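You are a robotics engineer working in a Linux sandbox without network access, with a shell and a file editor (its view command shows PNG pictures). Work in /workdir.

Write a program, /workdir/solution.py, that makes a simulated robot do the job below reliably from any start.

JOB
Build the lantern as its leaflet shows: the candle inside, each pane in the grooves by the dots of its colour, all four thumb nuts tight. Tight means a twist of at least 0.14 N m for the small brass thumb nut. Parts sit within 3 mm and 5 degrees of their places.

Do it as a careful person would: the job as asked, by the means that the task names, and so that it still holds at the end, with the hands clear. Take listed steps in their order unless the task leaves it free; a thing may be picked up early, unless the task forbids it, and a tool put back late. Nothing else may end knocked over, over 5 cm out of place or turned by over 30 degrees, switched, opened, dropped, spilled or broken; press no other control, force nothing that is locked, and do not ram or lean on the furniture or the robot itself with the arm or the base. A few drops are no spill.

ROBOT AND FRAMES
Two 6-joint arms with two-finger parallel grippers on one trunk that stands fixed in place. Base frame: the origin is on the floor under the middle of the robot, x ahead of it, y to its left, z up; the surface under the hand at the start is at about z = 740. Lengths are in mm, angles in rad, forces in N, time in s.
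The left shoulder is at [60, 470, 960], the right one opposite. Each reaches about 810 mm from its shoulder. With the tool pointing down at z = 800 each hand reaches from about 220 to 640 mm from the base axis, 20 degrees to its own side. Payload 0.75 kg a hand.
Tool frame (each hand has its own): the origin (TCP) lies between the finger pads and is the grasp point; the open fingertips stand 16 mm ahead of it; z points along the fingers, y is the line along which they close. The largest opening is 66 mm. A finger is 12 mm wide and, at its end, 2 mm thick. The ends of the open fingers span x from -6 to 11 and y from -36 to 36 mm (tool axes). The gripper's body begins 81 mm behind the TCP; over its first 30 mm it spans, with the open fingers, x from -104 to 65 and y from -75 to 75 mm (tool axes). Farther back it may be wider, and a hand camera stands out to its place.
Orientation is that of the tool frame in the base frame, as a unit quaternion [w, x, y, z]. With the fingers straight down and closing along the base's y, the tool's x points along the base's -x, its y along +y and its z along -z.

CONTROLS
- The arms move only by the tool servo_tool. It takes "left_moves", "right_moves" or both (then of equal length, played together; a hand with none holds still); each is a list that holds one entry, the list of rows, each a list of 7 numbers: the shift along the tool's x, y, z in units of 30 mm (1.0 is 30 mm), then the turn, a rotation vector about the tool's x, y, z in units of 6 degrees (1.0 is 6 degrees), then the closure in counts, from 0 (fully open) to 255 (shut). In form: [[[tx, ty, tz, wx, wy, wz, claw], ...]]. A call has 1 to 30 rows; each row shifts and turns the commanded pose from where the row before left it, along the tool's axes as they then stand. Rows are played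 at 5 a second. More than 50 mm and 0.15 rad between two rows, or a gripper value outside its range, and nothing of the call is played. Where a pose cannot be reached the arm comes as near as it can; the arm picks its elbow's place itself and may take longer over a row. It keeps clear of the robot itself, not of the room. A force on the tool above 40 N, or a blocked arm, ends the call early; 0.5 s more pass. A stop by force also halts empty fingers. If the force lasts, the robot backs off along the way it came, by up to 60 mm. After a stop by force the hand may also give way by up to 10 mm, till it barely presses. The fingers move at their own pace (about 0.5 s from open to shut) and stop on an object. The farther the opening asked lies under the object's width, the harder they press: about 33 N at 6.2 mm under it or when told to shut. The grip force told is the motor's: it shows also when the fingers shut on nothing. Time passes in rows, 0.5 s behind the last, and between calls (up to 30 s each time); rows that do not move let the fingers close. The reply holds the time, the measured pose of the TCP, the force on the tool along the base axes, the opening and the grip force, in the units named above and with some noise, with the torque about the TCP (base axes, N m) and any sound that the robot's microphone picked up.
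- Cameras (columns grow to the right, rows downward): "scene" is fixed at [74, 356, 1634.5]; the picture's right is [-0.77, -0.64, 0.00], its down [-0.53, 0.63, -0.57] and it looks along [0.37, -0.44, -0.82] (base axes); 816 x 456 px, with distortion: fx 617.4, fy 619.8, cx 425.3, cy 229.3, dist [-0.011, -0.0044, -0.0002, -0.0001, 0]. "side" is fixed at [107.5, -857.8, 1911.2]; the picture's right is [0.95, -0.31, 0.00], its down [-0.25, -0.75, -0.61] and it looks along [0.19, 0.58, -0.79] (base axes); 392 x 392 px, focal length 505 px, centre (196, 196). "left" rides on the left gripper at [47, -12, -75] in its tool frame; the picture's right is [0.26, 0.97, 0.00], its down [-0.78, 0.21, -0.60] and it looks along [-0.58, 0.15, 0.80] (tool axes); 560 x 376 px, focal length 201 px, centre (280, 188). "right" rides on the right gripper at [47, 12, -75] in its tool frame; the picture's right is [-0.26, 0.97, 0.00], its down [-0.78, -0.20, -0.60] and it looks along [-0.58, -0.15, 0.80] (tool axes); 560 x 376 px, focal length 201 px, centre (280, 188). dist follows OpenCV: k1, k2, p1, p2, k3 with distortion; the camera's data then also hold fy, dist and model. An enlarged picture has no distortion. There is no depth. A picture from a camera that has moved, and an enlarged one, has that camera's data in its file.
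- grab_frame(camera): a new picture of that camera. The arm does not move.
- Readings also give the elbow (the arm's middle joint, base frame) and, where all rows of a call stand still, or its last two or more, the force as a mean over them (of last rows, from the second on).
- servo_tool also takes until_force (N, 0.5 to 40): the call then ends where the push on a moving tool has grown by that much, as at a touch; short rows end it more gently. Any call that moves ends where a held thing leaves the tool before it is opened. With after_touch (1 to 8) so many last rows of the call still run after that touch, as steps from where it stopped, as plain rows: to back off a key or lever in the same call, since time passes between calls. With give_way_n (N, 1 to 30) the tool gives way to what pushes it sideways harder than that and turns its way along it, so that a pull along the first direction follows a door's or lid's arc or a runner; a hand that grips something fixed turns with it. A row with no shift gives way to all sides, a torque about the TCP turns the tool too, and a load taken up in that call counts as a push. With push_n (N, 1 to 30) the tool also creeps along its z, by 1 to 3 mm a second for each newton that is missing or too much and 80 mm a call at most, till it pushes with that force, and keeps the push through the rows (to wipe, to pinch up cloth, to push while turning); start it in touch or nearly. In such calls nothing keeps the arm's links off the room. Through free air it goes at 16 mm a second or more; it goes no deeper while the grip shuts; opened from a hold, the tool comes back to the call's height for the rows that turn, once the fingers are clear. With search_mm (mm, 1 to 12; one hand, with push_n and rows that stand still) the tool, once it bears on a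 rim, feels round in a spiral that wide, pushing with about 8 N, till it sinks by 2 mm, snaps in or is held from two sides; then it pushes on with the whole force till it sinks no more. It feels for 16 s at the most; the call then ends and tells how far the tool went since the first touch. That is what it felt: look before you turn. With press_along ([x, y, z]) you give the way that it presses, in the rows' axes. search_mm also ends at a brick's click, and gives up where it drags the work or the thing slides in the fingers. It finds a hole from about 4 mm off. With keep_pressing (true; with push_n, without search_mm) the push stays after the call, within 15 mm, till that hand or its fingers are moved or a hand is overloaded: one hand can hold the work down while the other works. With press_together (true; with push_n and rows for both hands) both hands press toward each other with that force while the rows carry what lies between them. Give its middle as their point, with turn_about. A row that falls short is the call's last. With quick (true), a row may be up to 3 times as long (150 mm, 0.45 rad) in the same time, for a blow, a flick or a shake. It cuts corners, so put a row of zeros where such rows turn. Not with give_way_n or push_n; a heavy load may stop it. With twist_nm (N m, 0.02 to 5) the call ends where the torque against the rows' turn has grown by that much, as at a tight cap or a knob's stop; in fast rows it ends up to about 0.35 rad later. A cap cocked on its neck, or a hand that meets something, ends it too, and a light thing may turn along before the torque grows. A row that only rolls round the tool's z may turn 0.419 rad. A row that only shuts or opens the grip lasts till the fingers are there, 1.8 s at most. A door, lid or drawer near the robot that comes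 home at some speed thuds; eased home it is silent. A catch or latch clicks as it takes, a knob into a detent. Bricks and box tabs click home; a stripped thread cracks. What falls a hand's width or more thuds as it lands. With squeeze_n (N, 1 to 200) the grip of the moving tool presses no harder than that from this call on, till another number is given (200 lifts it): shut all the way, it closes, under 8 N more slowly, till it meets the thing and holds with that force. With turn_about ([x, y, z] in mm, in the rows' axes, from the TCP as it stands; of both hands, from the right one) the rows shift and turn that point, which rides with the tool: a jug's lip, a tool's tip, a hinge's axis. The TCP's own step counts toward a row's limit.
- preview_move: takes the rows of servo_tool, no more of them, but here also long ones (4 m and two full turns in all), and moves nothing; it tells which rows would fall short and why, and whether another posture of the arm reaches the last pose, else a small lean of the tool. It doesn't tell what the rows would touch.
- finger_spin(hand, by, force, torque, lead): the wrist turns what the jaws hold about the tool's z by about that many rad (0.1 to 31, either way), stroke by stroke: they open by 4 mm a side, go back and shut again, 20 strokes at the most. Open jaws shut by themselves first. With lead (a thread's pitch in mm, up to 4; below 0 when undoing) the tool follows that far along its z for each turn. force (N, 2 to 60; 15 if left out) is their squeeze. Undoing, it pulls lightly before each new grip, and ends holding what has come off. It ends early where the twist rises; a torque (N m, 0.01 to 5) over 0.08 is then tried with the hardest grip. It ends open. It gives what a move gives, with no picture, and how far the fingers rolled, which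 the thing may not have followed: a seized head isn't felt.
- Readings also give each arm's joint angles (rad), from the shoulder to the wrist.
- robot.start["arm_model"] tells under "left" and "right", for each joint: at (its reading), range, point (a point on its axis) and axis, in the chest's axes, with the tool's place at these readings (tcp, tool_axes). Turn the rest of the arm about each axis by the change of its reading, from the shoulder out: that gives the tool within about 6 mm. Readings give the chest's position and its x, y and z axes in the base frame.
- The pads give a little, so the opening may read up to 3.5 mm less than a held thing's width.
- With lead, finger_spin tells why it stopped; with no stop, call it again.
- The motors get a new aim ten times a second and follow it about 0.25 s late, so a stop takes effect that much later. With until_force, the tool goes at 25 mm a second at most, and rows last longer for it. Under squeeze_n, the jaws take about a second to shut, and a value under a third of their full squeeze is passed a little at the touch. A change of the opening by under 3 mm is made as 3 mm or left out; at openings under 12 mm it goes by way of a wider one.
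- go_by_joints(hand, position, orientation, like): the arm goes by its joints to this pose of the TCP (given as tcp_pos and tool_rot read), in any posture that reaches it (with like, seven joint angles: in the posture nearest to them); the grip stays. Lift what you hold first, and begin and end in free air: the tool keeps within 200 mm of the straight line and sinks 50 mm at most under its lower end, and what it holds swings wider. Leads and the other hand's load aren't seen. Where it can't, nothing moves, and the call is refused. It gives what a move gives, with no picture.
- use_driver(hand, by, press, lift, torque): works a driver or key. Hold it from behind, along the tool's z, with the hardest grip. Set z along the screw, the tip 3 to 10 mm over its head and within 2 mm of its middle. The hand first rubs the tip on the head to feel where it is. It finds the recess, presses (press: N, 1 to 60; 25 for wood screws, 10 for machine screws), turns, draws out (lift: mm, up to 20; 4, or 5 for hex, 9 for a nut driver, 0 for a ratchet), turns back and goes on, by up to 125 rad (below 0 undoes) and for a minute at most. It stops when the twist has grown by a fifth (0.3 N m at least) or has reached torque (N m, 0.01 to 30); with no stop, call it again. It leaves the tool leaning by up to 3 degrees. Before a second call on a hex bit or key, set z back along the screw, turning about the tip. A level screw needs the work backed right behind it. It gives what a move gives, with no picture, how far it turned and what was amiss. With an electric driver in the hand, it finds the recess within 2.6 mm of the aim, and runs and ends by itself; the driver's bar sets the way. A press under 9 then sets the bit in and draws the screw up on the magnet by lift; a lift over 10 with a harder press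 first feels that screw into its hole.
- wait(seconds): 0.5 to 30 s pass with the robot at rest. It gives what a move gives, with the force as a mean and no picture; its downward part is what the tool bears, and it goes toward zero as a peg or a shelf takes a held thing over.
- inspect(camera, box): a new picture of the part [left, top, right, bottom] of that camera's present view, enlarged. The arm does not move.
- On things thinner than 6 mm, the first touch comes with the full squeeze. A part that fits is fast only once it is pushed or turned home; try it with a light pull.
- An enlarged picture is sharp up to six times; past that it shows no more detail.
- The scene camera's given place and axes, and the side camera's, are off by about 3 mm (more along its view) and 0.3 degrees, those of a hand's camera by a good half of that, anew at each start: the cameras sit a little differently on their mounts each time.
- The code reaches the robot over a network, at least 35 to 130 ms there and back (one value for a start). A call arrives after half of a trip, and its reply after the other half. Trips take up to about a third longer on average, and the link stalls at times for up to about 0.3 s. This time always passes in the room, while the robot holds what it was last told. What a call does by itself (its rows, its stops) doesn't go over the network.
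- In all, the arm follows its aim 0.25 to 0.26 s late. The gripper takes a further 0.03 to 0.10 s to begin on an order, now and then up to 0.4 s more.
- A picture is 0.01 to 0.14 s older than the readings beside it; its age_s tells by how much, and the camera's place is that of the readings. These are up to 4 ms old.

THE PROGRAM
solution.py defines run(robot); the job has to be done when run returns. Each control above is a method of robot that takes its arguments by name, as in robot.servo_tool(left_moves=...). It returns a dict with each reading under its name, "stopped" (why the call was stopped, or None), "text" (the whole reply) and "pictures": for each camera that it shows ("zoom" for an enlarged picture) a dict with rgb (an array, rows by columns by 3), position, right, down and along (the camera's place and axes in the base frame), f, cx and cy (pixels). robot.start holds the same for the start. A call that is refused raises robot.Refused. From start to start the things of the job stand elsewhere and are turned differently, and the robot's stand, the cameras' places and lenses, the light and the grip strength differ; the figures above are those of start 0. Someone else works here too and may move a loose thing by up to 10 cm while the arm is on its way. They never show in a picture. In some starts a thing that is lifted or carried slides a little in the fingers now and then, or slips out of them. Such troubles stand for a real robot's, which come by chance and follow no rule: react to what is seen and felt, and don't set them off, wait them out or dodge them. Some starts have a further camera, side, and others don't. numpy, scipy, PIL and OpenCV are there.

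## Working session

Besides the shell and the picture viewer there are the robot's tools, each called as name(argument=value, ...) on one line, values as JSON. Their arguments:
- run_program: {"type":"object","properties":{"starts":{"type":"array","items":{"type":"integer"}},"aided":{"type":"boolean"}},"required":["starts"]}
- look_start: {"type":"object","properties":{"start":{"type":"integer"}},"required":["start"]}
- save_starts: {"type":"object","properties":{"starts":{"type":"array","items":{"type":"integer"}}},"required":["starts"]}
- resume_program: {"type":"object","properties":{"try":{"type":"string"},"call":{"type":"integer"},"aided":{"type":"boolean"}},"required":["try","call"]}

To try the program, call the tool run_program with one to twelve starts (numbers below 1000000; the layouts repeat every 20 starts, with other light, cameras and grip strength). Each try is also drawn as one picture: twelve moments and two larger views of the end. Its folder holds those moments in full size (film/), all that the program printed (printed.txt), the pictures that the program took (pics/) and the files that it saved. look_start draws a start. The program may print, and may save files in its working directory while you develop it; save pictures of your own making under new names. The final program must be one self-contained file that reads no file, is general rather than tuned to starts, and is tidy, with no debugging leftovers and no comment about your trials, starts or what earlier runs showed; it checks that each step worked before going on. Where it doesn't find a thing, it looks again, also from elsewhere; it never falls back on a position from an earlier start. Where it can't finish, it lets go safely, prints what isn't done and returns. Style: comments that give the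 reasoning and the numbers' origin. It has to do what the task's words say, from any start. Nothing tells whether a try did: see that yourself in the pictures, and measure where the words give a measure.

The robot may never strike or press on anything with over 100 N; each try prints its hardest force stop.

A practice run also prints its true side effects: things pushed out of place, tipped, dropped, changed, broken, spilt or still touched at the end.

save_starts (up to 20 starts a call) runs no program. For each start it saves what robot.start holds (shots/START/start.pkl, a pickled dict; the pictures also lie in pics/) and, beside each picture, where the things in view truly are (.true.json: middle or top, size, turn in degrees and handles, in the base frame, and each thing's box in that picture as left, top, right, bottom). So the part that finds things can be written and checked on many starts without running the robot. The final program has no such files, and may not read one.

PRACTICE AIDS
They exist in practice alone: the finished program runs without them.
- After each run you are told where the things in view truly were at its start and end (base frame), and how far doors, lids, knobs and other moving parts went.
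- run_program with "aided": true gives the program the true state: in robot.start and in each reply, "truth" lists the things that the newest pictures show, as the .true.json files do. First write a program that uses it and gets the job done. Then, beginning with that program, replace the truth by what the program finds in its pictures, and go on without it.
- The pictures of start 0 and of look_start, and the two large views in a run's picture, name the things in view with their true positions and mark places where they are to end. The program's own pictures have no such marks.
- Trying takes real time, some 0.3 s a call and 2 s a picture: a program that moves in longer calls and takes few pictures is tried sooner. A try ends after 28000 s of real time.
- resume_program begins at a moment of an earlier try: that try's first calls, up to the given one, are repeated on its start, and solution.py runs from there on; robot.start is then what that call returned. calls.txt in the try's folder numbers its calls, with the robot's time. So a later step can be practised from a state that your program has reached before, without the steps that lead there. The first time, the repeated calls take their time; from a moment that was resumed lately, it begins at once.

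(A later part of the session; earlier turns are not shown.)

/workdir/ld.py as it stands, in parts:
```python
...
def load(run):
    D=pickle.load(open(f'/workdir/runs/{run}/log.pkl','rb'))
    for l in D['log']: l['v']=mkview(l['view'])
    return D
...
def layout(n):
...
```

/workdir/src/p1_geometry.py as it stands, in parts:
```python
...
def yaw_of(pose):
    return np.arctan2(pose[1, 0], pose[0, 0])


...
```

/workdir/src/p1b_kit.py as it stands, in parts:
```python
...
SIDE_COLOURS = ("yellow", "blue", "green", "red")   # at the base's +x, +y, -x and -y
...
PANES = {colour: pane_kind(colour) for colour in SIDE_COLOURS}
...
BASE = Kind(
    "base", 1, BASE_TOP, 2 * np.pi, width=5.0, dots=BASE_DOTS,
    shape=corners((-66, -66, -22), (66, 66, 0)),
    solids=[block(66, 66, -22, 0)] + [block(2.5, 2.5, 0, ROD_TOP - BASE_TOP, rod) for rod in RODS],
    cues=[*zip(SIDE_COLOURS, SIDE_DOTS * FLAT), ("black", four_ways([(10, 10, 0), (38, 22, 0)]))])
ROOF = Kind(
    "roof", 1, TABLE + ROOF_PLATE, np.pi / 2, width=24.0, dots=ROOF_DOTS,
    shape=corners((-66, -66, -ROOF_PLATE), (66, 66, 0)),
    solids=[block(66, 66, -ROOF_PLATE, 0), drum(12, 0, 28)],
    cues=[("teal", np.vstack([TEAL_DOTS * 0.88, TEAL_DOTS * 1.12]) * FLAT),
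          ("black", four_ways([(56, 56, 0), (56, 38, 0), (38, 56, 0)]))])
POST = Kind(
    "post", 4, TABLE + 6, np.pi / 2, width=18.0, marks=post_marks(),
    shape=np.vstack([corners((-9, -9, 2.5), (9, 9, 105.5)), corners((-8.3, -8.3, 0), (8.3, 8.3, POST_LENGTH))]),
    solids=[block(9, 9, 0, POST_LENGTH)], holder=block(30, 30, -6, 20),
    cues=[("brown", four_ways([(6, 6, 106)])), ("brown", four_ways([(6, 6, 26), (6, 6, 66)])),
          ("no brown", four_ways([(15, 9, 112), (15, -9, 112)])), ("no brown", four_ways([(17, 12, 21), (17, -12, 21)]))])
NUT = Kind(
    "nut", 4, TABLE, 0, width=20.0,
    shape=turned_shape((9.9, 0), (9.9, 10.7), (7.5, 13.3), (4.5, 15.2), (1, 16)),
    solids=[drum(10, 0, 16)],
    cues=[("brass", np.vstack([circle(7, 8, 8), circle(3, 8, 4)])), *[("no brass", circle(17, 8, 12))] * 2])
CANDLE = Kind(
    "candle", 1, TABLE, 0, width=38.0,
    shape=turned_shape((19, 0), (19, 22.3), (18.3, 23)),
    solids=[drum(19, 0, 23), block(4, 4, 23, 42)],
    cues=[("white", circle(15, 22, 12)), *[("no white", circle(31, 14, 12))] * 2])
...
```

```bash
cd /workdir && cat src/p3_arm.py src/p4_calibrate.py
```

```text
# ----------------------------------------------------------------------------
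# The arms
# ----------------------------------------------------------------------------

JOINTS = [0, 1, 3, 4, 5, 6]     # the readings list a third joint that never moves
FULL_OPENING = 66.0
WRIST_TO_TCP = 200.0
# A joint that has slid stops this far off its aim (reading less aim), first
# when it turned forwards, then backwards. These are only starting values; each
# arm learns its own. The shoulder's are for a wrist 450 mm out.
USUAL_LAG = np.array([[-4, 1, -2, -3, -3, -5], [4, 41, 12, 3, 3, 5]]) * 1e-3
# A sticking joint lands about this far from where it is sent.
LANDING_SCATTER = np.array([1.2, 3.0, 2.5, 3.5, 3.5, 3.5]) * 1e-3
JOINT_SETS = [list(s) for n in range(1, 7) for s in itertools.combinations(range(6), n)]


class Arm:
    """One arm: its calibrated model, and moves that allow for its friction.

    q holds the motors' angles as read, aim those last ordered. The true pose
    follows from q, the joints' zero errors and how the shoulder sits on the trunk.
    """

    def __init__(self, robot, side):
        self.robot, self.side = robot, side
        self.sign = 1 if side == "left" else -1
        model = robot.start["arm_model"][side]
        chest = np.array(robot.start["chest position"]).round()
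        self.rest = np.array(model["at"])[JOINTS]
        self.limits = np.array(model["range"])[JOINTS]
        self.pivots = np.array(model["point"])[JOINTS] + chest
        self.axes = unit(np.array(model["axis"])[JOINTS])
        axes = Rotation.from_matrix(np.array(model["tool_axes"]).T).as_matrix()
        self.rest_pose = frame(np.array(model["tcp"]) + chest, axes)
        self.given_mount = inverse(self.rest_pose) @ camera_pose(robot.start["pictures"][side])
        self.errors = np.zeros(18)  # six each for the joints' zeros, the shoulder and the camera's mount
        self.lag = USUAL_LAG.copy()
        self.q = self.rest.copy()
        self.aim = self.rest.copy()
        self.opening = FULL_OPENING
        self.thing = None           # what it holds
        self.read(robot.start)

    # --- model ---

    def chain(self, q):
        """The tool's pose by the maker's model, and its Jacobian."""
        pose, axes, pivots = np.eye(4), [], []
        for axis, pivot, angle in zip(self.axes, self.pivots, q - self.rest):
            axes.append(pose[:3, :3] @ axis)
            pivots.append(apply(pose, pivot))
            rotation = turn(axis * angle)
            pose = pose @ frame(pivot - rotation @ pivot, rotation)
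        pose = pose @ self.rest_pose
        return pose, np.vstack([np.cross(axes, pose[:3, 3] - np.array(pivots)).T, np.array(axes).T])

    @property
    def seat(self):
        return nudged(frame(self.pivots[1]), self.errors[6:12]) @ frame(-self.pivots[1])

    def pose_at(self, q):
        return self.seat @ self.chain(q + self.errors[:6])[0]

    @property
    def pose(self):
        return self.pose_at(self.q)

    @property
    def mount(self):
        return nudged(self.given_mount, self.errors[12:])

    @property
    def shoulder(self):
        return self.pivots[1] + self.errors[6:9]

    def angles_for(self, pose, bend=None, stretch=596.0):
        """Motor angles for a true pose, or None where it is out of reach.

        bend is the sign of the wrist's pitch. The stretched arm is 606 mm
        long from shoulder to wrist; close to that it can't be steered.
        """
        bend = bend or np.sign(self.q[4])
        shoulder, elbow, wrist = self.pivots[1], self.pivots[2], self.pivots[4]
        change = inverse(self.seat) @ pose @ inverse(self.rest_pose)
        goal = apply(change, wrist) - shoulder
        upper, fore = elbow - shoulder, wrist - elbow
        if not 200 < norm(goal) < stretch:
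            return None
        d = np.zeros(6)
        d[0] = angle_about(self.axes[0], wrist - shoulder, goal)
        cosine = (goal @ goal - upper @ upper - fore @ fore) / (2 * norm(upper) * norm(fore))
        d[2] = np.arccos(cosine) - angle_about(self.axes[2], upper, fore)
        swing, fold = turn(self.axes[0] * d[0]), turn(self.axes[2] * d[2])
        d[1] = angle_about(self.axes[1], upper + fold @ fore, swing.T @ goal)
        left_over = (swing @ turn(self.axes[1] * d[1]) @ fold).T @ change[:3, :3]
        roll, pitch, spin = self.axes[3:]
        along = left_over @ spin
        d[4] = (bend * np.arccos(np.clip(roll @ along, -1, 1))
                - angle_about(pitch, roll, spin))
        d[3] = angle_about(roll, turn(pitch * d[4]) @ spin, along)
        d[5] = turn_vector((turn(roll * d[3]) @ turn(pitch * d[4])).T @ left_over) @ spin
        q = wrapped(self.rest + d - self.errors[:6])
        inside = (q > self.limits[:, 0] + 0.08) & (q < self.limits[:, 1] - 0.08)
        # With a straight wrist the two roll joints line up and can't be told apart.
        return q if inside.all() and abs(q[4]) > 0.2 else None

    def angles_read(self, pose, near, turn_noise):
        """Motor angles from a reported pose, which is finer than the joint readings."""
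        weight = np.r_[np.full(3, 1 / 0.05), np.full(3, 1 / turn_noise)]
        q = near.copy()
        for _ in range(3):
            now, jacobian = self.chain(q)
            miss = np.r_[pose[:3, 3] - now[:3, 3], turn_vector(pose[:3, :3] @ now[:3, :3].T)]
            q += np.linalg.lstsq(np.vstack([jacobian * weight[:, None], np.eye(6) / 0.002]),
                                 np.r_[miss * weight, (near - q) / 0.002], rcond=None)[0]
        return q

    # --- talking to the robot ---

    def read(self, reply):
        w, x, y, z = reply[self.side + "_tool_rot"]
        pose = frame(reply[self.side + "_tcp_pos"], Rotation.from_quat([x, y, z, w]).as_matrix())
        self.q = self.angles_read(pose, np.array(reply[self.side + "_joint angles"])[JOINTS], 8e-4)
        self.width = reply[self.side + "_gripper_width"]
        self.reply = reply
        return reply

    def send(self, aims, **options):
        """Play motor aims, one a row, split where a step is too long for a row."""
        rows, last = [], self.chain(self.aim)[0]
        closure = float(np.clip(255 * (1 - self.opening / FULL_OPENING), 0, 255))
        for aim in aims:
            step = inverse(last) @ self.chain(aim)[0]
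            parts = int(max(norm(step[:3, 3]) / 46, norm(turn_vector(step)) / 0.14)) + 1
            for k in range(1, parts + 1):
                pose = self.chain(self.aim + (aim - self.aim) * k / parts)[0]
                step, last = inverse(last) @ pose, pose
                rows.append([*map(float, step[:3, 3] / 30),
                             *map(float, turn_vector(step) / np.radians(6)), closure])
            self.aim = aim
        for first in range(0, len(rows), 30):
            moves = {self.side + "_moves": [rows[first:first + 30]]}
            reply = self.read(self.robot.servo_tool(**moves, **options))
            if reply["stopped"]:
                self.forget_aim()
                raise Trouble(f"the {self.side} arm was stopped: {reply['stopped']}")

    def forget_aim(self):
        """After the robot has set its own aim, take that to lie mid-way in the friction band."""
        self.aim = self.q - self.lag.mean(axis=0) * self.load(self.q)

    def go_by_joints(self, q):
        """A free-air move that may change the wrist's posture; it also makes the aim known."""
        aim = q - self.lag.mean(axis=0) * self.load(q)
        pose = self.chain(aim)[0]
        x, y, z, w = map(float, Rotation.from_matrix(pose[:3, :3]).as_quat())
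        self.read(self.robot.go_by_joints(
            hand=self.side, position=[float(v) for v in pose[:3, 3]], orientation=[w, x, y, z],
            like=[float(v) for v in np.insert(aim, 2, 0)]))
        self.aim = aim

    # --- moves ---

    def load(self, q):
        """The shoulder's sag and friction grow with how far out the hand is."""
        out = norm((self.chain(q)[0][:3, 3] - self.pivots[1])[:2])
        return np.array([1, out / 450, 1, 1, 1, 1])

    def follow(self, path, learn=True, **options):
        """Run along motor angles, leading each joint by the lag of its direction."""
        aims, aim, at = [], self.aim, self.q.copy()
        backwards, moved = np.zeros(6, int), np.zeros(6, bool)
        for q in path:
            moves = abs(q - at) > 0.002
            backwards[moves] = (q < at)[moves]
            lead = self.lag[backwards, range(6)] * self.load(q)
            moved |= moves
            at[moves] = q[moves]
            aim = np.where(moved, q - lead, aim)
            aims.append(aim)
        before = self.q
        self.send(aims, **options)
        if learn:
            self.learn(moved & (abs(self.q - before) > 0.003), backwards, 0.5)

    def learn(self, joints, backwards, rate):
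        seen = (self.q - self.aim) / self.load(self.q)
        for j in np.flatnonzero(joints):
            self.lag[backwards[j], j] += rate * (seen[j] - self.lag[backwards[j], j])

    def line_to(self, goal, speed=150.0, start=None, bend=None):
        """Motor angles along a straight line, eased at both ends; None if out of reach."""
        start = self.pose if start is None else start
        rows = max(norm(goal[:3, 3] - start[:3, 3]) / (speed / 5),
                   norm(turn_vector(goal[:3, :3] @ start[:3, :3].T)) / 0.11)
        path = [self.angles_for(between(start, goal, share), bend, 603) for share in eased(rows)]
        return path if is_smooth(path) else None

    def move(self, goal, speed=150.0, **options):
        path = self.line_to(goal, speed)
        if path is None:
            raise Trouble(f"the {self.side} arm can't reach {goal[:3, 3].round()}")
        self.follow(path + path[-1:], **options)

    def swing(self, a, b, speed=220.0):
        """Motor angles along an even turn of all joints."""
        way = norm(self.pose_at(b)[:3, 3] - self.pose_at(a)[:3, 3])
        rows = max(way / (speed / 5), abs(b - a)[:5].max() / 0.12, abs(b - a)[5] / 0.135)
        return [a + share * (b - a) for share in eased(rows)]

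    def swing_to(self, q):
        self.follow(self.swing(self.q, q) + [q])

    def column(self, pose, top, bend):
        """Motor angles from a pose up to a height, drawn in where the arm is too short."""
        path, rise = [], top - pose[2, 3]
        for share in [0, *eased(rise / 32)] if rise > 1 else [0]:
            step = raised(pose, share * rise)
            wrist = apply(step, (0, 0, -WRIST_TO_TCP)) - self.shoulder
            too_far = max(norm(wrist[:2]) - np.sqrt(599 ** 2 - wrist[2] ** 2), 0)
            path.append(self.angles_for(frame(-unit(wrist * FLAT) * too_far) @ step, bend, 603))
        return path if is_smooth(path) else None

    def miss(self, goal, tip):
        """How far a point riding with the tool, and the tool's turn, are from the goal."""
        pose = self.pose
        return np.r_[apply(goal, tip) - apply(pose, tip),
                     turn_vector(goal[:3, :3] @ pose[:3, :3].T)]

    def trim(self, goal, tip=(0, 0, 0), across=1.0, height=1.5, lean_deg=0.8, yaw_deg=0.8, tries=14):
        """Bring the tip within the given tolerances of its goal; tells whether it got there.

        Every joint that is moved lands a little off, so each try moves just
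        the set of joints that promises the smallest miss; friction holds the rest.
        """
        weight = 1 / np.r_[across, across, height, np.radians([lean_deg, lean_deg, yaw_deg])]
        for _ in range(tries):
            miss = self.miss(goal, tip) * weight
            if max(norm(miss[:2]), abs(miss[2]), norm(miss[3:5]), abs(miss[5])) < 1:
                return True
            pose, jacobian = self.chain(self.q + self.errors[:6])
            jacobian[:3] += np.cross(jacobian[3:].T, pose[:3, :3] @ tip).T
            jacobian *= weight[:, None]
            scatter = (norm(jacobian.T) * LANDING_SCATTER) ** 2
            options = []
            for joints in JOINT_SETS:
                columns = jacobian[:, joints]
                step = np.linalg.solve(columns.T @ columns + np.eye(len(joints)) * 50, columns.T @ miss)
                cost = norm(miss - columns @ step) ** 2 + 0.5 * scatter[joints].sum()
                options.append((cost, joints, step))
            _, joints, step = min(options, key=lambda option: option[0])
            change = np.zeros(6)
            change[joints] = step
            self.creep(change)
        return False

    def creep(self, change):
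        """One small step of some joints. One that still sticks is led harder next time."""
        moves, backwards, before = change != 0, (change < 0).astype(int), self.q
        lead = self.lag[backwards, range(6)] * self.load(self.q)
        aim = np.where(moves, self.q + change - lead, self.aim)
        self.send([aim, aim])
        slid = (self.q - before) * np.sign(change) > 0.001
        self.learn(moves & slid, backwards, 0.6)
        for j in np.flatnonzero(moves & ~slid):
            self.lag[backwards[j], j] -= np.sign(change[j]) * max(abs(change[j]), 0.002)

    def set_fingers(self, opening, squeeze=200):
        self.opening = opening
        self.send([self.aim] * (2 if squeeze == 200 else 5), squeeze_n=squeeze)

    # --- camera ---

    def look(self, points=None, margin=1.15):
        """A picture from the hand, enlarged to take in the given points."""
        given = self.robot.start["pictures"][self.side]
        box = None
        if points is not None:
            box = View(given, self.pose @ self.mount).box_round(points, margin)
        if box is None:
            picture = self.robot.grab_frame(camera=self.side)["pictures"][self.side]
        else:
            picture = self.robot.inspect(camera=self.side, box=box)["pictures"]["zoom"]
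        self.q = self.angles_read(camera_pose(picture) @ inverse(self.given_mount), self.q, 1e-4)
        return View(picture, self.pose @ self.mount, self)


def is_smooth(path):
    return all(q is not None for q in path) and not (abs(np.diff(path, axis=0)) > 0.6).any()


def eased(rows):
    """Shares of a way for about so many full-speed rows, with a soft start and end."""
    count = int(np.ceil(rows)) + (2 if rows > 2 else 0) or 1
    speeds = np.minimum(np.minimum(np.arange(count) + 1, count - np.arange(count)), 3)
    return np.cumsum(speeds) / speeds.sum()


# ----------------------------------------------------------------------------
# Finding the base, and calibrating the arms on its dots
# ----------------------------------------------------------------------------

def settle_on_rows(view, pose):
    """Correct a rough pose of the base by the middles of its coloured dots.

    An uncalibrated camera sees the base tilted by some degrees, which is
    more than the match of single dots can bridge.
    """
    half, scale = 80, 2
    for _ in range(2):
        flat, back = view.plan(pose, half, scale)
        points, pixels = [], []
        for side, colour in enumerate(SIDE_COLOURS):
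            found = colour_map(flat, colour)
            for group in np.split(SIDE_DOTS[side], [1]):
                mask = cv2.GaussianBlur(draw_dots(group, half, scale), (0, 0), 1.5)
                score = cv2.matchTemplate(np.pad(found, 16), mask, cv2.TM_CCORR) / mask.sum()
                row, column = np.unravel_index(score.argmax(), score.shape)
                if score[row, column] > 0.15:
                    x, y = group[len(group) // 2][:2]
                    pixel = back @ [(x + half) * scale + column - 16, (y + half) * scale + row - 16, 1]
                    points.append((x, y, 0))
                    pixels.append(pixel[:2] / pixel[2])
        if len(points) >= 5:
            pose = nudged(pose, least_squares(
                lambda step: np.r_[(view.project(apply(nudged(pose, step), points)) - pixels).ravel(),
                                   step[2] / 15, step[3:5] / 0.06],
                np.zeros(6), loss="soft_l1", x_scale=[1, 1, 1, .01, .01, .01]).x)
    return pose


def sight_base(view, guess, search=0):
    """The base's pose in a view, with the dots that gave it; None if it isn't there."""
    if search:
        guess = settle_on_rows(view, spot(BASE, view, guess[:3, 3], search)[0][1])
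    return fit_dots(view, guess, BASE_DOTS, least=40)


# Spread of the errors before calibration: the joints' zeros, the shoulder's
# shift and turn, and the camera's shift and turn on its mount.
ERROR_SPREAD = np.repeat([0.05, 0.05, 8.0, 0.01, 1.8, 0.003], 3)
# How well one sighting gives the camera's pose (mm and rad), the arm's own unsteadiness included.
SIGHTING_NOISE = np.r_[np.full(3, 0.25), np.full(3, 0.001)]


def sighting_miss(arm, q, seen, base):
    """How far the base as seen from the camera lies from where it stands."""
    miss = inverse(base) @ arm.pose_at(q) @ arm.mount @ seen
    return np.r_[miss[:3, 3], turn_vector(miss)] / SIGHTING_NOISE


def calibrate(arms, sightings, stands):
    """Fit the arms' errors and the base's stands to all sightings; returns the stands.

    A sighting is (arm, q, the base in the camera's frame, number of its stand).
    """
    def unpack(x):
        for k, arm in enumerate(arms):
            arm.errors = x[18 * k:18 * k + 18].copy()
        return [upright(a, b, BASE_TOP, yaw) for a, b, yaw in x[18 * len(arms):].reshape(-1, 3)]

    def misses(x):
        bases = unpack(x)
        return np.concatenate([sighting_miss(arm, q, seen, bases[k]) for arm, q, seen, k in sightings]
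                              + [arm.errors / ERROR_SPREAD for arm in arms])

    start = np.concatenate([arm.errors for arm in arms] + [[*s[:2, 3], yaw_of(s)] for s in stands])
    return unpack(least_squares(misses, start, x_scale="jac", loss="soft_l1", f_scale=3, max_nfev=30).x)


def calibration_poses(arm, base, count):
    """Motor angles that show the base in as different postures as possible.

    The hand stays 90 mm over the rods and on the robot's side of the base,
    well away from the leaflet behind it.
    """
    chance, middle, candidates = np.random.default_rng(0), base[:3, 3], []
    given = arm.robot.start["pictures"][arm.side]
    for _ in range(4000):
        place = middle + (chance.uniform(-240, -20), arm.sign * chance.uniform(-40, 300), 0)
        place[2] = chance.uniform(ROD_TOP + 90, ROD_TOP + 170)
        way = middle - place
        tilt = np.clip(np.arctan2(norm(way[:2]), -way[2]) - chance.uniform(0.1, 0.6), 0, 0.8)
        axes = tool_axes(bearing(way) + chance.uniform(-0.5, 0.5), tilt) @ about_z(chance.uniform(-2, 2))
        pose = frame(place, axes)
        # The fingers begin about 170 rows down in the picture.
        pixels = View(given, pose @ arm.mount).project(apply(base, RODS * 1.35))
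        if (place[0] < 200 or norm(way) > 370 or pixels.min() < 15
                or pixels[:, 0].max() > 545 or pixels[:, 1].max() > 185):
            continue
        q = arm.angles_for(pose, 1, 590)
        if q is not None and q[4] > 0.5 and abs(q[3]) < 1.2:
            candidates.append(q)
        if len(candidates) == 60:
            break
    if len(candidates) < count:
        raise Trouble(f"the {arm.side} hand can't get a view of the base")

    def information(q):
        seen, errors, rows = inverse(arm.pose_at(q) @ arm.mount) @ base, arm.errors, []
        for step in np.diag(ERROR_SPREAD * 1e-3):
            arm.errors = errors + step
            rows.append(sighting_miss(arm, q, seen, base) * 1e3)
        arm.errors = errors
        return np.array(rows) @ np.array(rows).T

    gains, known, chosen = [information(q) for q in candidates], np.eye(18), []
    for _ in range(count):
        k = max(range(len(gains)), key=lambda k: np.linalg.slogdet(known + gains[k])[1])
        known = known + gains.pop(k)
        chosen.append(candidates.pop(k))
    return sorted(chosen, key=lambda q: q[5])
```

```bash
cd /workdir && cat src/p5_bench.py src/p7_job.py src/dev.py src/e5.py ld.py ev.py
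```

```text
# ----------------------------------------------------------------------------
# The bench: where things are, and how the hands get round them
# ----------------------------------------------------------------------------

class Thing:
    """A part with its pose as last seen; while a hand has it, held is its pose in the tool's frame."""

    def __init__(self, kind, pose):
        self.kind, self.pose, self.first_seen = kind, pose, pose
        self.held = None
        self.fitted = False

    @property
    def place(self):
        return self.pose[:3, 3]


def clearance(parts, obstacles):
    return min((gap_between(*part, *obstacle) for part in parts for obstacle in obstacles), default=99)


def gripper_at(tool, opening):
    return [(solid, tool) for solid in PALM] + fingers_at(tool, opening)


def solids_at(kind, pose):
    return [(solid, pose) for solid in kind.solids]


def lowest(parts):
    return min(apply(pose, solid.points)[:, 2].min() for solid, pose in parts)


class Bench:
    def __init__(self, robot):
        self.robot = robot
        self.left, self.right = self.arms = Arm(robot, "left"), Arm(robot, "right")
        self.things = []

    def all_of(self, kind):
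        return [thing for thing in self.things if thing.kind is kind]

    @property
    def base(self):
        return self.all_of(BASE)[0]

    def obstacles(self, but=()):
        solids = [(thing.kind.holder, thing.first_seen) for thing in self.things if thing.kind.holder]
        for thing in self.things:
            if thing not in but and thing.held is None:
                solids += solids_at(thing.kind, thing.pose)
        return solids

    def hand_at(self, arm, tool):
        """The gripper and its load."""
        load = solids_at(arm.thing.kind, tool @ arm.thing.held) if arm.thing else []
        return gripper_at(tool, arm.width) + load

    # --- getting about ---

    def rest_pose(self, arm, bend=1):
        """Out of the way in front of the shoulder; with the wrist bent up, the fingers point ahead."""
        if bend > 0:
            return frame((290, arm.sign * 420, 1020), tool_axes(-arm.sign * 0.3))
        return frame((470, arm.sign * 290, 1030), tool_axes(-arm.sign * 0.4, 1.36))

    def park(self, arm):
        bend = np.sign(arm.q[4])
        self.travel(arm, self.rest_pose(arm, bend), bend)

    def route(self, arm, goal, bend):
        """Up, across and down, with the way across as low as is clear by 15 mm; None if there is none.

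        Nothing on the table overhangs, so the upright legs are free if their ends are.
        """
        other = self.left if arm is self.right else self.right
        obstacles = self.obstacles() + self.hand_at(other, other.pose)
        for top in np.arange(max(arm.pose[2, 3], goal[2, 3]), 1160, 20):
            up, down = arm.column(arm.pose, top, bend), arm.column(goal, top, bend)
            if up and down:
                across = arm.swing(up[-1], down[-1])
                hands = (self.hand_at(arm, arm.pose_at(q)) for q in up[-1:] + across)
                if all(lowest(hand) > TABLE + 20 and clearance(hand, obstacles) > 15 for hand in hands):
                    return up[1:] + across + down[-2::-1] + down[:1]
        return None

    def travel(self, arm, goal, bend=1):
        if np.sign(arm.q[4]) != bend:
            self.park(arm)
            arm.go_by_joints(arm.angles_for(self.rest_pose(arm, bend), bend))
        path = self.route(arm, goal, bend)
        if path is None:
            raise Trouble(f"the {arm.side} hand has no free way to {goal[:3, 3].round()}")
        arm.follow(path)

    def lookout(self, arm, target, height=1110, heading=0.0, back=40):
        """Take the camera to the given height, as nearly over the target as the arm gets.

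        The fingers leave a band from -7 to 31 degrees off the tool's axis free; the target goes in its middle.
        """
        ahead = about_z(heading)[:, 0]
        eye = np.array([*(target - back * ahead)[:2], height])
        for _ in range(20):
            axes = tool_axes(heading, np.arctan2((target - eye) @ ahead, height - target[2]) - 0.21)
            pose = frame(eye - axes @ arm.mount[:3, 3], axes)
            if (arm.angles_for(pose, 1, 590) is not None
                    and clearance(self.hand_at(arm, pose), self.obstacles()) > 25):
                return self.travel(arm, pose)
            eye -= 20 * unit((eye - arm.shoulder) * FLAT)
        raise Trouble(f"the {arm.side} hand can't get a view of {target.round()}")

    # --- finding things ---

    def measure(self, arm, kind, guess, half=14):
        """Enlarge the picture round a standing part: its pose, or None if it isn't there."""
        view = arm.look(np.vstack([apply(guess, kind.shape) + half * shift for shift in circle(1, 0, 4)]), 1.05)
        yaws = yaw_of(guess) + np.arange(-2, 3) * 0.05 if kind.period > 2 else None
        score, rough = spot(kind, view, guess[:3, 3], half, yaws)[0]
        if score < CUE_SCORE:
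            return None
        if kind.dots is not None:
            found = fit_dots(view, rough, kind.dots, least=15)
            return found and upright(*found[0][:2, 3], kind.level, yaw_of(found[0]))
        others = [(solid, pose) for solid, pose in self.obstacles()
                  if solid is kind.holder or solid not in kind.solids or norm(pose[:2, 3] - rough[:2, 3]) > 17]
        if kind.holder:
            others.append((kind.holder, rough))
        turns = {0: 0, np.pi / 2: 0.25}.get(kind.period, 0.05)
        pose, share = fit_outline(view, rough, kind, (3, 3, 0.3, 0, 0, turns), others=others)
        return upright(*pose[:2, 3], kind.level, yaw_of(pose)) if share > OUTLINE_SHARE else None

    def search(self, arm, target, kinds, half=150):
        """From where the hand is, add the parts of these kinds that are missing and stand round the target."""
        view = arm.look(target + corners((-half, -half * 1.3, 0), (half, half * 1.3, 0)), 0.8)
        for kind in kinds:
            if len(self.all_of(kind)) == kind.count:
                continue
            if kind is LEAFLET:
                score, pose = spot(kind, view, target, half, np.arange(-0.5, 0.5, 0.03))[0]
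                self.things += [Thing(kind, pose)] * (score > 0.55)
                continue
            for score, guess in spot(kind, view, target, half, count=kind.count + 1):
                middle = apply(guess, [kind.shape.mean(axis=0)])
                if (score > CUE_SCORE and len(self.all_of(kind)) < kind.count
                        and view.sees(middle, self.obstacles())[0]):
                    pose = self.measure(arm, kind, guess)
                    if pose is not None and all(norm(t.place - pose[:3, 3]) > 15 for t in self.all_of(kind)):
                        self.things.append(Thing(kind, pose))

    def missing(self):
        return [kind for kind in KINDS if len(self.all_of(kind)) < kind.count]

    def survey(self):
        """Look over the table round the base till every part is known, a second time from other sides."""
        middle = self.base.place * FLAT + UP * (TABLE + 30)
        for heading, shift, back in ((0, 0, 60), (0.5, 110, 140)):
            for arm, sideways in ((self.right, (-140, -360)), (self.left, (80, 300))):
                rows = [(y, x) for k, y in enumerate(sideways) for x in (-110, 20, 150)[::1 - 2 * k]]
                for y, x in rows:
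                    if self.missing():
                        target = middle + (x, y + arm.sign * shift, 0)
                        # The hand stays this side of the base, as the leaflet stands behind it.
                        self.lookout(arm, target, heading=-arm.sign * heading, back=max(back, x + 20))
                        self.search(arm, target, KINDS)
                self.park(arm)
            if not self.missing():
                return
        raise Trouble("not found: " + ", ".join(kind.name for kind in self.missing()))


# ----------------------------------------------------------------------------
# The job
# ----------------------------------------------------------------------------

class Job(Bench):
    def __init__(self, robot):
        super().__init__(robot)
        self.sightings, self.stands = [], []

    def note_sighting(self, arm, view, pose):
        self.sightings.append((arm, view.q, inverse(view.camera) @ pose, len(self.stands) - 1))

    def find_base(self):
        """Look along the table with either hand till a closer look confirms the base's dots."""
        for x, out in ((330, 120), (260, 250), (380, 330)):
            for arm in (self.right, self.left):
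                arm.swing_to(arm.angles_for(frame((x, arm.sign * out, 1030), tool_axes(0, 0.25)), 1))
                middle = np.array([x + 110, arm.sign * (out - 110), BASE_TOP])
                view = arm.look(middle + corners((-130, -260, 0), (130, 260, 0)), 1.0)
                guess = spot(BASE, view, middle, 240)[0][1]
                view = arm.look(apply(guess, RODS * 1.4), 1.4)
                found = sight_base(view, guess, 20)
                if found:
                    self.stands = [upright(*found[0][:2, 3], BASE_TOP, yaw_of(found[0]))]
                    self.note_sighting(arm, view, found[0])
                    return
                self.park(arm)
        raise Trouble("the lantern's base wasn't found")

    def calibrate(self):
        for arm in self.arms:
            arm.go_by_joints(arm.angles_for(self.rest_pose(arm), 1))
        self.find_base()
        first = self.sightings[0][0]
        for arm in sorted(self.arms, key=lambda arm: arm is not first):
            seen = 0
            for q in calibration_poses(arm, self.stands[0], 7):
                arm.swing_to(q)
                view = arm.look(apply(self.stands[0], RODS * 1.4), 1.15 if seen > 1 else 1.6)
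                found = sight_base(view, self.stands[0]) if seen > 1 else None
                found = found or sight_base(view, self.stands[0], 50)
                if found:
                    seen += 1
                    self.note_sighting(arm, view, found[0])
                    self.stands = calibrate(self.arms, self.sightings, self.stands)
            self.park(arm)
        self.things.append(Thing(BASE, self.stands[0]))


# ---- dev only ----
import pickle, time, traceback
np.set_printoptions(precision=2, suppress=True, linewidth=220)
LOG=[]; TAG=['']; NOTE=open('note.txt','w'); ROB=[None]; CALLS=[0]
def note(*a): print(f'[{CALLS[0]}|{len(LOG)-1}]',*a,file=NOTE,flush=True)
_look=Arm.look
def look_logged(self,*a,**k):
    v=_look(self,*a,**k); d=dict(v.__dict__); d['rgb']=cv2.imencode('.png',d['rgb'])[1]
    LOG.append(dict(tag=TAG[0],view=d,mount=self.mount,clock=self.reply['clock'],call=CALLS[0])); return v
Arm.look=look_logged
_spot,_fo,_fd=spot,fit_outline,fit_dots
def spot(kind,view,middle,half,*a,**k):
    r=_spot(kind,view,middle,half,*a,**k)
    if r[0][0]>.1: LOG[-1].setdefault('spots',[]).append((kind.name,half,r))
    return r
def fit_outline(view,pose,kind,spread,pivot=None,others=()):
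    r=_fo(view,pose,kind,spread,pivot,others); LOG[-1].setdefault('fits',[]).append((kind.name,pose,spread,pivot,r)); return r
def fit_dots(view,pose,dots,*a,**k):
    r=_fd(view,pose,dots,*a,**k); LOG[-1].setdefault('dots',[]).append((len(dots),pose,r)); return r
class Counting:
    def __init__(s,r): s.r=r; s.start=r.start; s.Refused=r.Refused; s.truth={}
    def __getattr__(s,n):
        f=getattr(s.r,n)
        def g(**k):
            CALLS[0]+=1; r=f(**k)
            if r.get('truth'): s.truth=r['truth']
            if n=='finger_spin' or r.get('stopped') or 'sound' in r['text'].lower() or 'heard' in r['text'].lower(): note(n,[l for l in r['text'].split('\n') if not l.startswith(('left_','right_','chest','clock'))])
            return r
        return g
def dump(b,**k):
    pickle.dump(dict(log=LOG,errors={a.side:a.errors for a in b.arms},stands=b.stands,truth=b.robot.start.get('truth'),things=[(t.kind.name,t.pose) for t in b.things],**k),open('log.pkl','wb'))
def run(robot):
    b=Job(Counting(robot))
    try:
        TAG[0]='cal'; b.calibrate()
        print('res',np.abs([sighting_miss(a,q,s,b.stands[k])*SIGHTING_NOISE*[1,1,1,57,57,57] for a,q,s,k in b.sightings]).max(0),len(b.sightings),b.right.reply['clock'])
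        TAG[0]='survey'; b.survey(); print(b.right.reply['clock'],len(LOG))
    except Trouble as e: print(e)
    finally: dump(b)
import pickle,glob,sys
exec(''.join(open(f).read() for f in sorted(glob.glob('/workdir/src/p*.py'),key=lambda f:f.split('_')[0])))
np.set_printoptions(precision=2,suppress=True,linewidth=200)
def mkview(d):
    v=View.__new__(View); v.__dict__.update(d)
    if v.rgb.ndim<3: v.rgb=cv2.imdecode(v.rgb,1)
    return v
def load(run):
    D=pickle.load(open(f'/workdir/runs/{run}/log.pkl','rb'))
    for l in D['log']: l['v']=mkview(l['view'])
    return D
def tagged(D,tag): return [l['v'] for l in D['log'] if l['tag']==tag]
def mont(ims,cols,w,out='/workdir/v/a.png',labels=None):
    o=[]
    for i,im in enumerate(ims):
        if im.ndim==2: im=np.dstack([np.clip(im*255 if im.max()<=1.001 else im,0,255).astype(np.uint8)]*3)
        h=int(round(im.shape[0]*w/im.shape[1]))
        im=cv2.resize(np.ascontiguousarray(im[...,::-1]),(w,h),interpolation=cv2.INTER_AREA if w<im.shape[1] else cv2.INTER_CUBIC)
        cv2.putText(im,str(labels[i] if labels else i),(4,14),0,0.5,(0,255,255),1); o.append(im)
    H=max(i.shape[0] for i in o); o=[np.pad(i,((0,H-i.shape[0]),(0,0),(0,0))) for i in o]
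    while len(o)%cols: o.append(np.zeros_like(o[0]))
    cv2.imwrite(out,np.vstack([np.hstack(o[k:k+cols]) for k in range(0,len(o),cols)]))
def gam(im,g=0.6): return (255*(im/255.)**g).astype(np.uint8)
def tru(D,name):
    return [upright(*t['centre'],np.radians(t['yaw'])) for t in D['start']['truth'] if name in t['name'] and 'holder' not in t['name'].replace(name,'')]
def grid(flat,half,scale,step=10,col=(255,0,255)):
    im=np.ascontiguousarray(flat); ov=im.copy()
    for k in np.arange(-int(half/step)*step,half+.1,step):
        p=int(round((k+half)*scale)); cv2.line(ov,(p,0),(p,im.shape[0]),col,1); cv2.line(ov,(0,p),(im.shape[1],p),col,1)
    im=cv2.addWeighted(im,.65,ov,.35,0)
    for k in np.arange(-int(half/step)*step,half+.1,step):
        p=int(round((k+half)*scale)); cv2.putText(im,'%g'%k,(p-8,im.shape[0]-4),0,.38,(0,255,0),1); cv2.putText(im,'%g'%k,(0,p+4),0,.38,(0,255,0),1)
    return im
def draw(v,segs,col=(255,0,255),im=None,z=1):
    im=cv2.resize(v.rgb,None,fx=z,fy=z,interpolation=cv2.INTER_CUBIC) if im is None else im
    for s in segs:
        p=((v.project(s)+.5)*z-.5)*16
        cv2.polylines(im,[p.round().astype(np.int32)],False,col,1,cv2.LINE_AA,4)
    return im
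def show_fit(v,P,shape,others=(),z=1,im=None,col=(255,0,255)):
    im=gam(v.rgb).copy() if im is None else im
    pts,_=outline(v,P,shape,others)
    for p in v.project(apply(P,pts)): cv2.circle(im,tuple((p*16).round().astype(int)),14,col,-1,cv2.LINE_AA,4)
    return im
import json
def layout(n):
    th={}
    for f in glob.glob(f'/workdir/shots/{n%20}/pics/000_*.true.json'):
        for t in json.load(open(f))['things']: th[(t['name'],tuple(t['centre']))]=t
    out={}
    for t in th.values():
        for key,k in KEYS.items():
            if key in t['name'] and 'holder' not in t['name']: out.setdefault(k,[]).append(upright(*t['centre'][:2],k.level,np.radians(t['yaw'])))
    return out
KEYS={'lantern base':BASE,'lantern roof':ROOF,'grooved post':POST,'small brass thumb':NUT,'battery candle':CANDLE,**{c+' pane':k for c,k in PANES.items()}}
from ld import *
for run in sys.argv[1:]:
    D=load(run); n=int(run.split('start')[1]); Ly=layout(n); W=D['stands'][0]@inverse(Ly[BASE][0]); K={k.name:k for k in Ly}
    out=[]
    for name,P in D['things'][1:]:
        if name not in K: out.append(f"{name} {P[:2,3].round()} {np.degrees(yaw_of(P)):.0f}"); continue
        k=K[name]; T=min((W@p for p in Ly[k]),key=lambda p:norm(p[:2,3]-P[:2,3]))
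        out.append(f"{name[:4]} {norm(T[:2,3]-P[:2,3]):.1f}/{np.degrees(wrapped(yaw_of(T)-yaw_of(P),k.period or 1e-6)):.0f}")
    print(n,'; '.join(out))
    bad=[(i,f[0][:4],round(f[-1][1],2)) for i,l in enumerate(D['log']) for f in l.get('fits',[]) if f[-1][1]<.62]
    print('   low fits',bad)
```

View /workdir/start0/pics/000_scene.png

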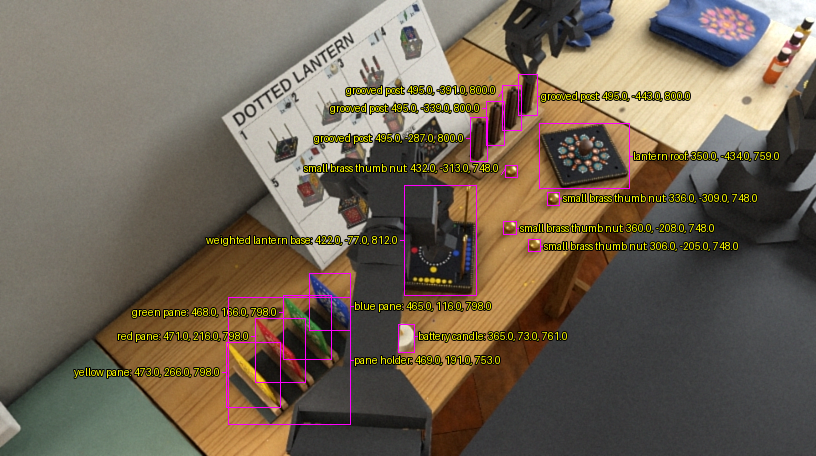

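```bash
cd /workdir && cat > tab2.py <<'E'
from ld import *
for n in range(20):
    L=layout(n); s=f"{n:2d} "
    for k,c in ((BASE,'B'),(ROOF,'R'),(CANDLE,'C'),(NUT,'N'),(POST,'P'),*[(PANES[c],c[0]) for c in SIDE_COLOURS]):
        s+=c+':'+' '.join(f"{p[0,3]:.0f},{p[1,3]:.0f}"+(f"/{np.degrees(yaw_of(p)):.0f}" if k in(BASE,ROOF) else '') for p in L.get(k,[]))+' '
    print(s)
E
python3 tab2.py; python3 -c "
import json
for t in json.load(open('/workdir/shots/5/pics/000_side.true.json' if __import__('os').path.exists('/workdir/shots/5/pics/000_side.true.json') else '/workdir/shots/5/pics/000_scene.true.json'))['things']: print(t['name'],t['centre'],t.get('size'),t['yaw'])
"
```

```text
 0 B:422,-77/125 R:350,-434/-38 C:365,73 N:306,-205 336,-309 360,-208 432,-313 P:495,-287 495,-339 495,-391 495,-443 y:473,266 b:465,116 g:468,166 r:471,216 
 1 B:374,-73/81 R:361,-377/-97 C:314,123 N:458,-189 291,-261 316,-184 368,-256 P:496,-273 492,-325 488,-376 483,-428 y:479,200 b:449,53 g:459,102 r:469,151 
 2 B:430,69/100 R:345,-354/29 C:328,290 N:323,-27 356,-124 486,-61 309,-119 P:495,-137 495,-189 495,-241 495,-293 y:467,346 b:475,196 g:472,246 r:470,296 
 3 B:451,57/-87 R:361,-348/-64 C:332,139 N:320,-35 375,-220 508,-124 387,-80 P:495,-187 495,-239 495,-291 495,-343 y:393,356 b:379,207 g:384,256 r:388,306 
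 4 B:493,48/-83 R:417,-299/-95 C:367,95 N:468,-72 348,-85 378,36 545,-125 P:550,-185 549,-237 547,-289 546,-341 y:426,362 b:487,225 g:467,271 r:446,316 
 5 B:456,-96/19 R:397,-457/-85 C:385,40 N:368,-288 525,-233 478,-230 569,-270 P:532,-357 536,-408 540,-460 544,-512 y:481,222 b:513,76 g:503,125 r:492,174 
 6 B:390,-27/52 R:342,-427/103 C:321,133 N:295,-170 396,-227 466,-179 309,-295 P:488,-239 489,-291 490,-343 490,-395 y:478,284 b:422,145 g:441,191 r:459,238 
 7 B:477,-7/-119 R:404,-319/-79 C:361,187 N:434,-147 350,-73 484,-169 542,-169 P:532,-257 532,-309 532,-361 532,-413 y:519,280 b:519,130 g:519,180 r:519,230 
 8 B:484,17/-95 R:414,-301/-87 C:358,-15 N:393,-116 395,-178 467,-119 555,-161 P:537,-232 541,-284 545,-336 550,-388 y:515,319 b:472,175 g:486,223 r:501,271 
 9 B:455,-91/-87 R:354,-342/-16 C:335,25 N:397,40 337,-172 353,-119 425,-217 P:482,-233 483,-285 484,-337 485,-389 y:431,320 b:477,178 g:462,225 r:446,273 
10 B:460,10/-90 R:370,-322/85 C:312,-1 N:324,-91 411,-220 344,-155 460,-108 P:502,-181 501,-233 501,-285 500,-337 y:383,330 b:423,186 g:410,234 r:396,282 
11 B:444,-164/170 R:332,-504/-85 C:314,-27 N:316,-188 297,-398 372,-271 484,-287 P:485,-372 488,-424 491,-476 494,-528 y:422,169 b:462,25 g:448,73 r:435,121 
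12 B:462,-113/84 R:368,-395/-93 C:326,-45 N:340,-146 277,-218 393,-223 313,-280 P:500,-266 498,-318 496,-369 495,-421 y:420,236 b:401,88 g:407,137 r:414,187 
13 B:451,62/104 R:390,-310/-92 C:360,189 N:341,-22 398,-138 440,-60 554,-89 P:511,-189 520,-240 529,-291 539,-342 y:531,367 b:532,217 g:531,267 r:531,317 
14 B:494,-14/-92 R:437,-306/3 C:406,197 N:374,-78 402,-144 477,-142 414,-208 P:559,-132 570,-183 580,-234 591,-285 y:499,309 b:538,164 g:525,213 r:512,261 
15 B:358,54/96 R:293,-267/13 C:272,169 N:247,57 271,-54 327,-78 319,-134 P:436,-88 431,-140 426,-192 421,-244 y:405,335 b:415,185 g:412,235 r:409,285 
16 B:476,-162/-94 R:459,-516/-10 C:411,26 N:525,-344 422,-331 585,-165 465,-288 P:597,-267 597,-319 597,-371 597,-423 y:531,118 b:553,-30 g:546,19 r:538,69 
17 B:512,-11/-92 R:385,-315/15 C:369,154 N:406,-16 401,-197 530,-125 387,-114 P:515,-217 521,-269 528,-321 534,-372 y:489,279 b:518,131 g:508,180 r:499,229 
18 B:440,32/-90 R:346,-300/-159 C:319,121 N:364,-79 334,-181 481,-90 294,-71 P:501,-191 499,-243 496,-295 494,-347 y:474,319 b:459,170 g:464,219 r:469,269 
19 B:383,38/-29 R:379,-335/-87 C:295,209 N:326,-131 335,-199 407,-78 435,-182 P:495,-187 495,-239 495,-291 495,-343 y:410,347 b:442,201 g:431,250 r:421,299 
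weighted lantern base [456.0, -96.0, 812.0] [132.0, 132.0, 144.0] 19.0
grooved post [532.0, -357.0, 800.0] [18.0, 18.0, 108.0] -86.0
grooved post [536.0, -408.0, 800.0] [18.0, 18.0, 108.0] -86.0
grooved post [540.0, -460.0, 800.0] [18.0, 18.0, 108.0] -86.0
grooved post [544.0, -512.0, 800.0] [18.0, 18.0, 108.0] -86.0
red pane [492.0, 174.0, 798.0] [82.0, 3.0, 103.0] 12.0
yellow pane [481.0, 222.0, 798.0] [82.0, 3.0, 103.0] 12.0
blue pane [513.0, 76.0, 798.0] [82.0, 3.0, 103.0] 12.0
green pane [503.0, 125.0, 798.0] [82.0, 3.0, 103.0] 12.0
battery candle [385.0, 40.0, 761.0] [38.0, 38.0, 42.0] 106.0
lantern roof [397.0, -457.0, 759.0] [132.0, 132.0, 38.0] -85.0
small brass thumb nut [368.0, -288.0, 748.0] [20.0, 20.0, 16.0] -172.0
small brass thumb nut [525.0, -233.0, 748.0] [20.0, 20.0, 16.0] 176.0
small brass thumb nut [478.0, -230.0, 748.0] [20.0, 20.0, 16.0] 169.0
small brass thumb nut [569.0, -270.0, 748.0] [20.0, 20.0, 16.0] 93.0
pane holder [497.0, 149.0, 753.0] [200.0, 100.0, 26.0] -78.0
```

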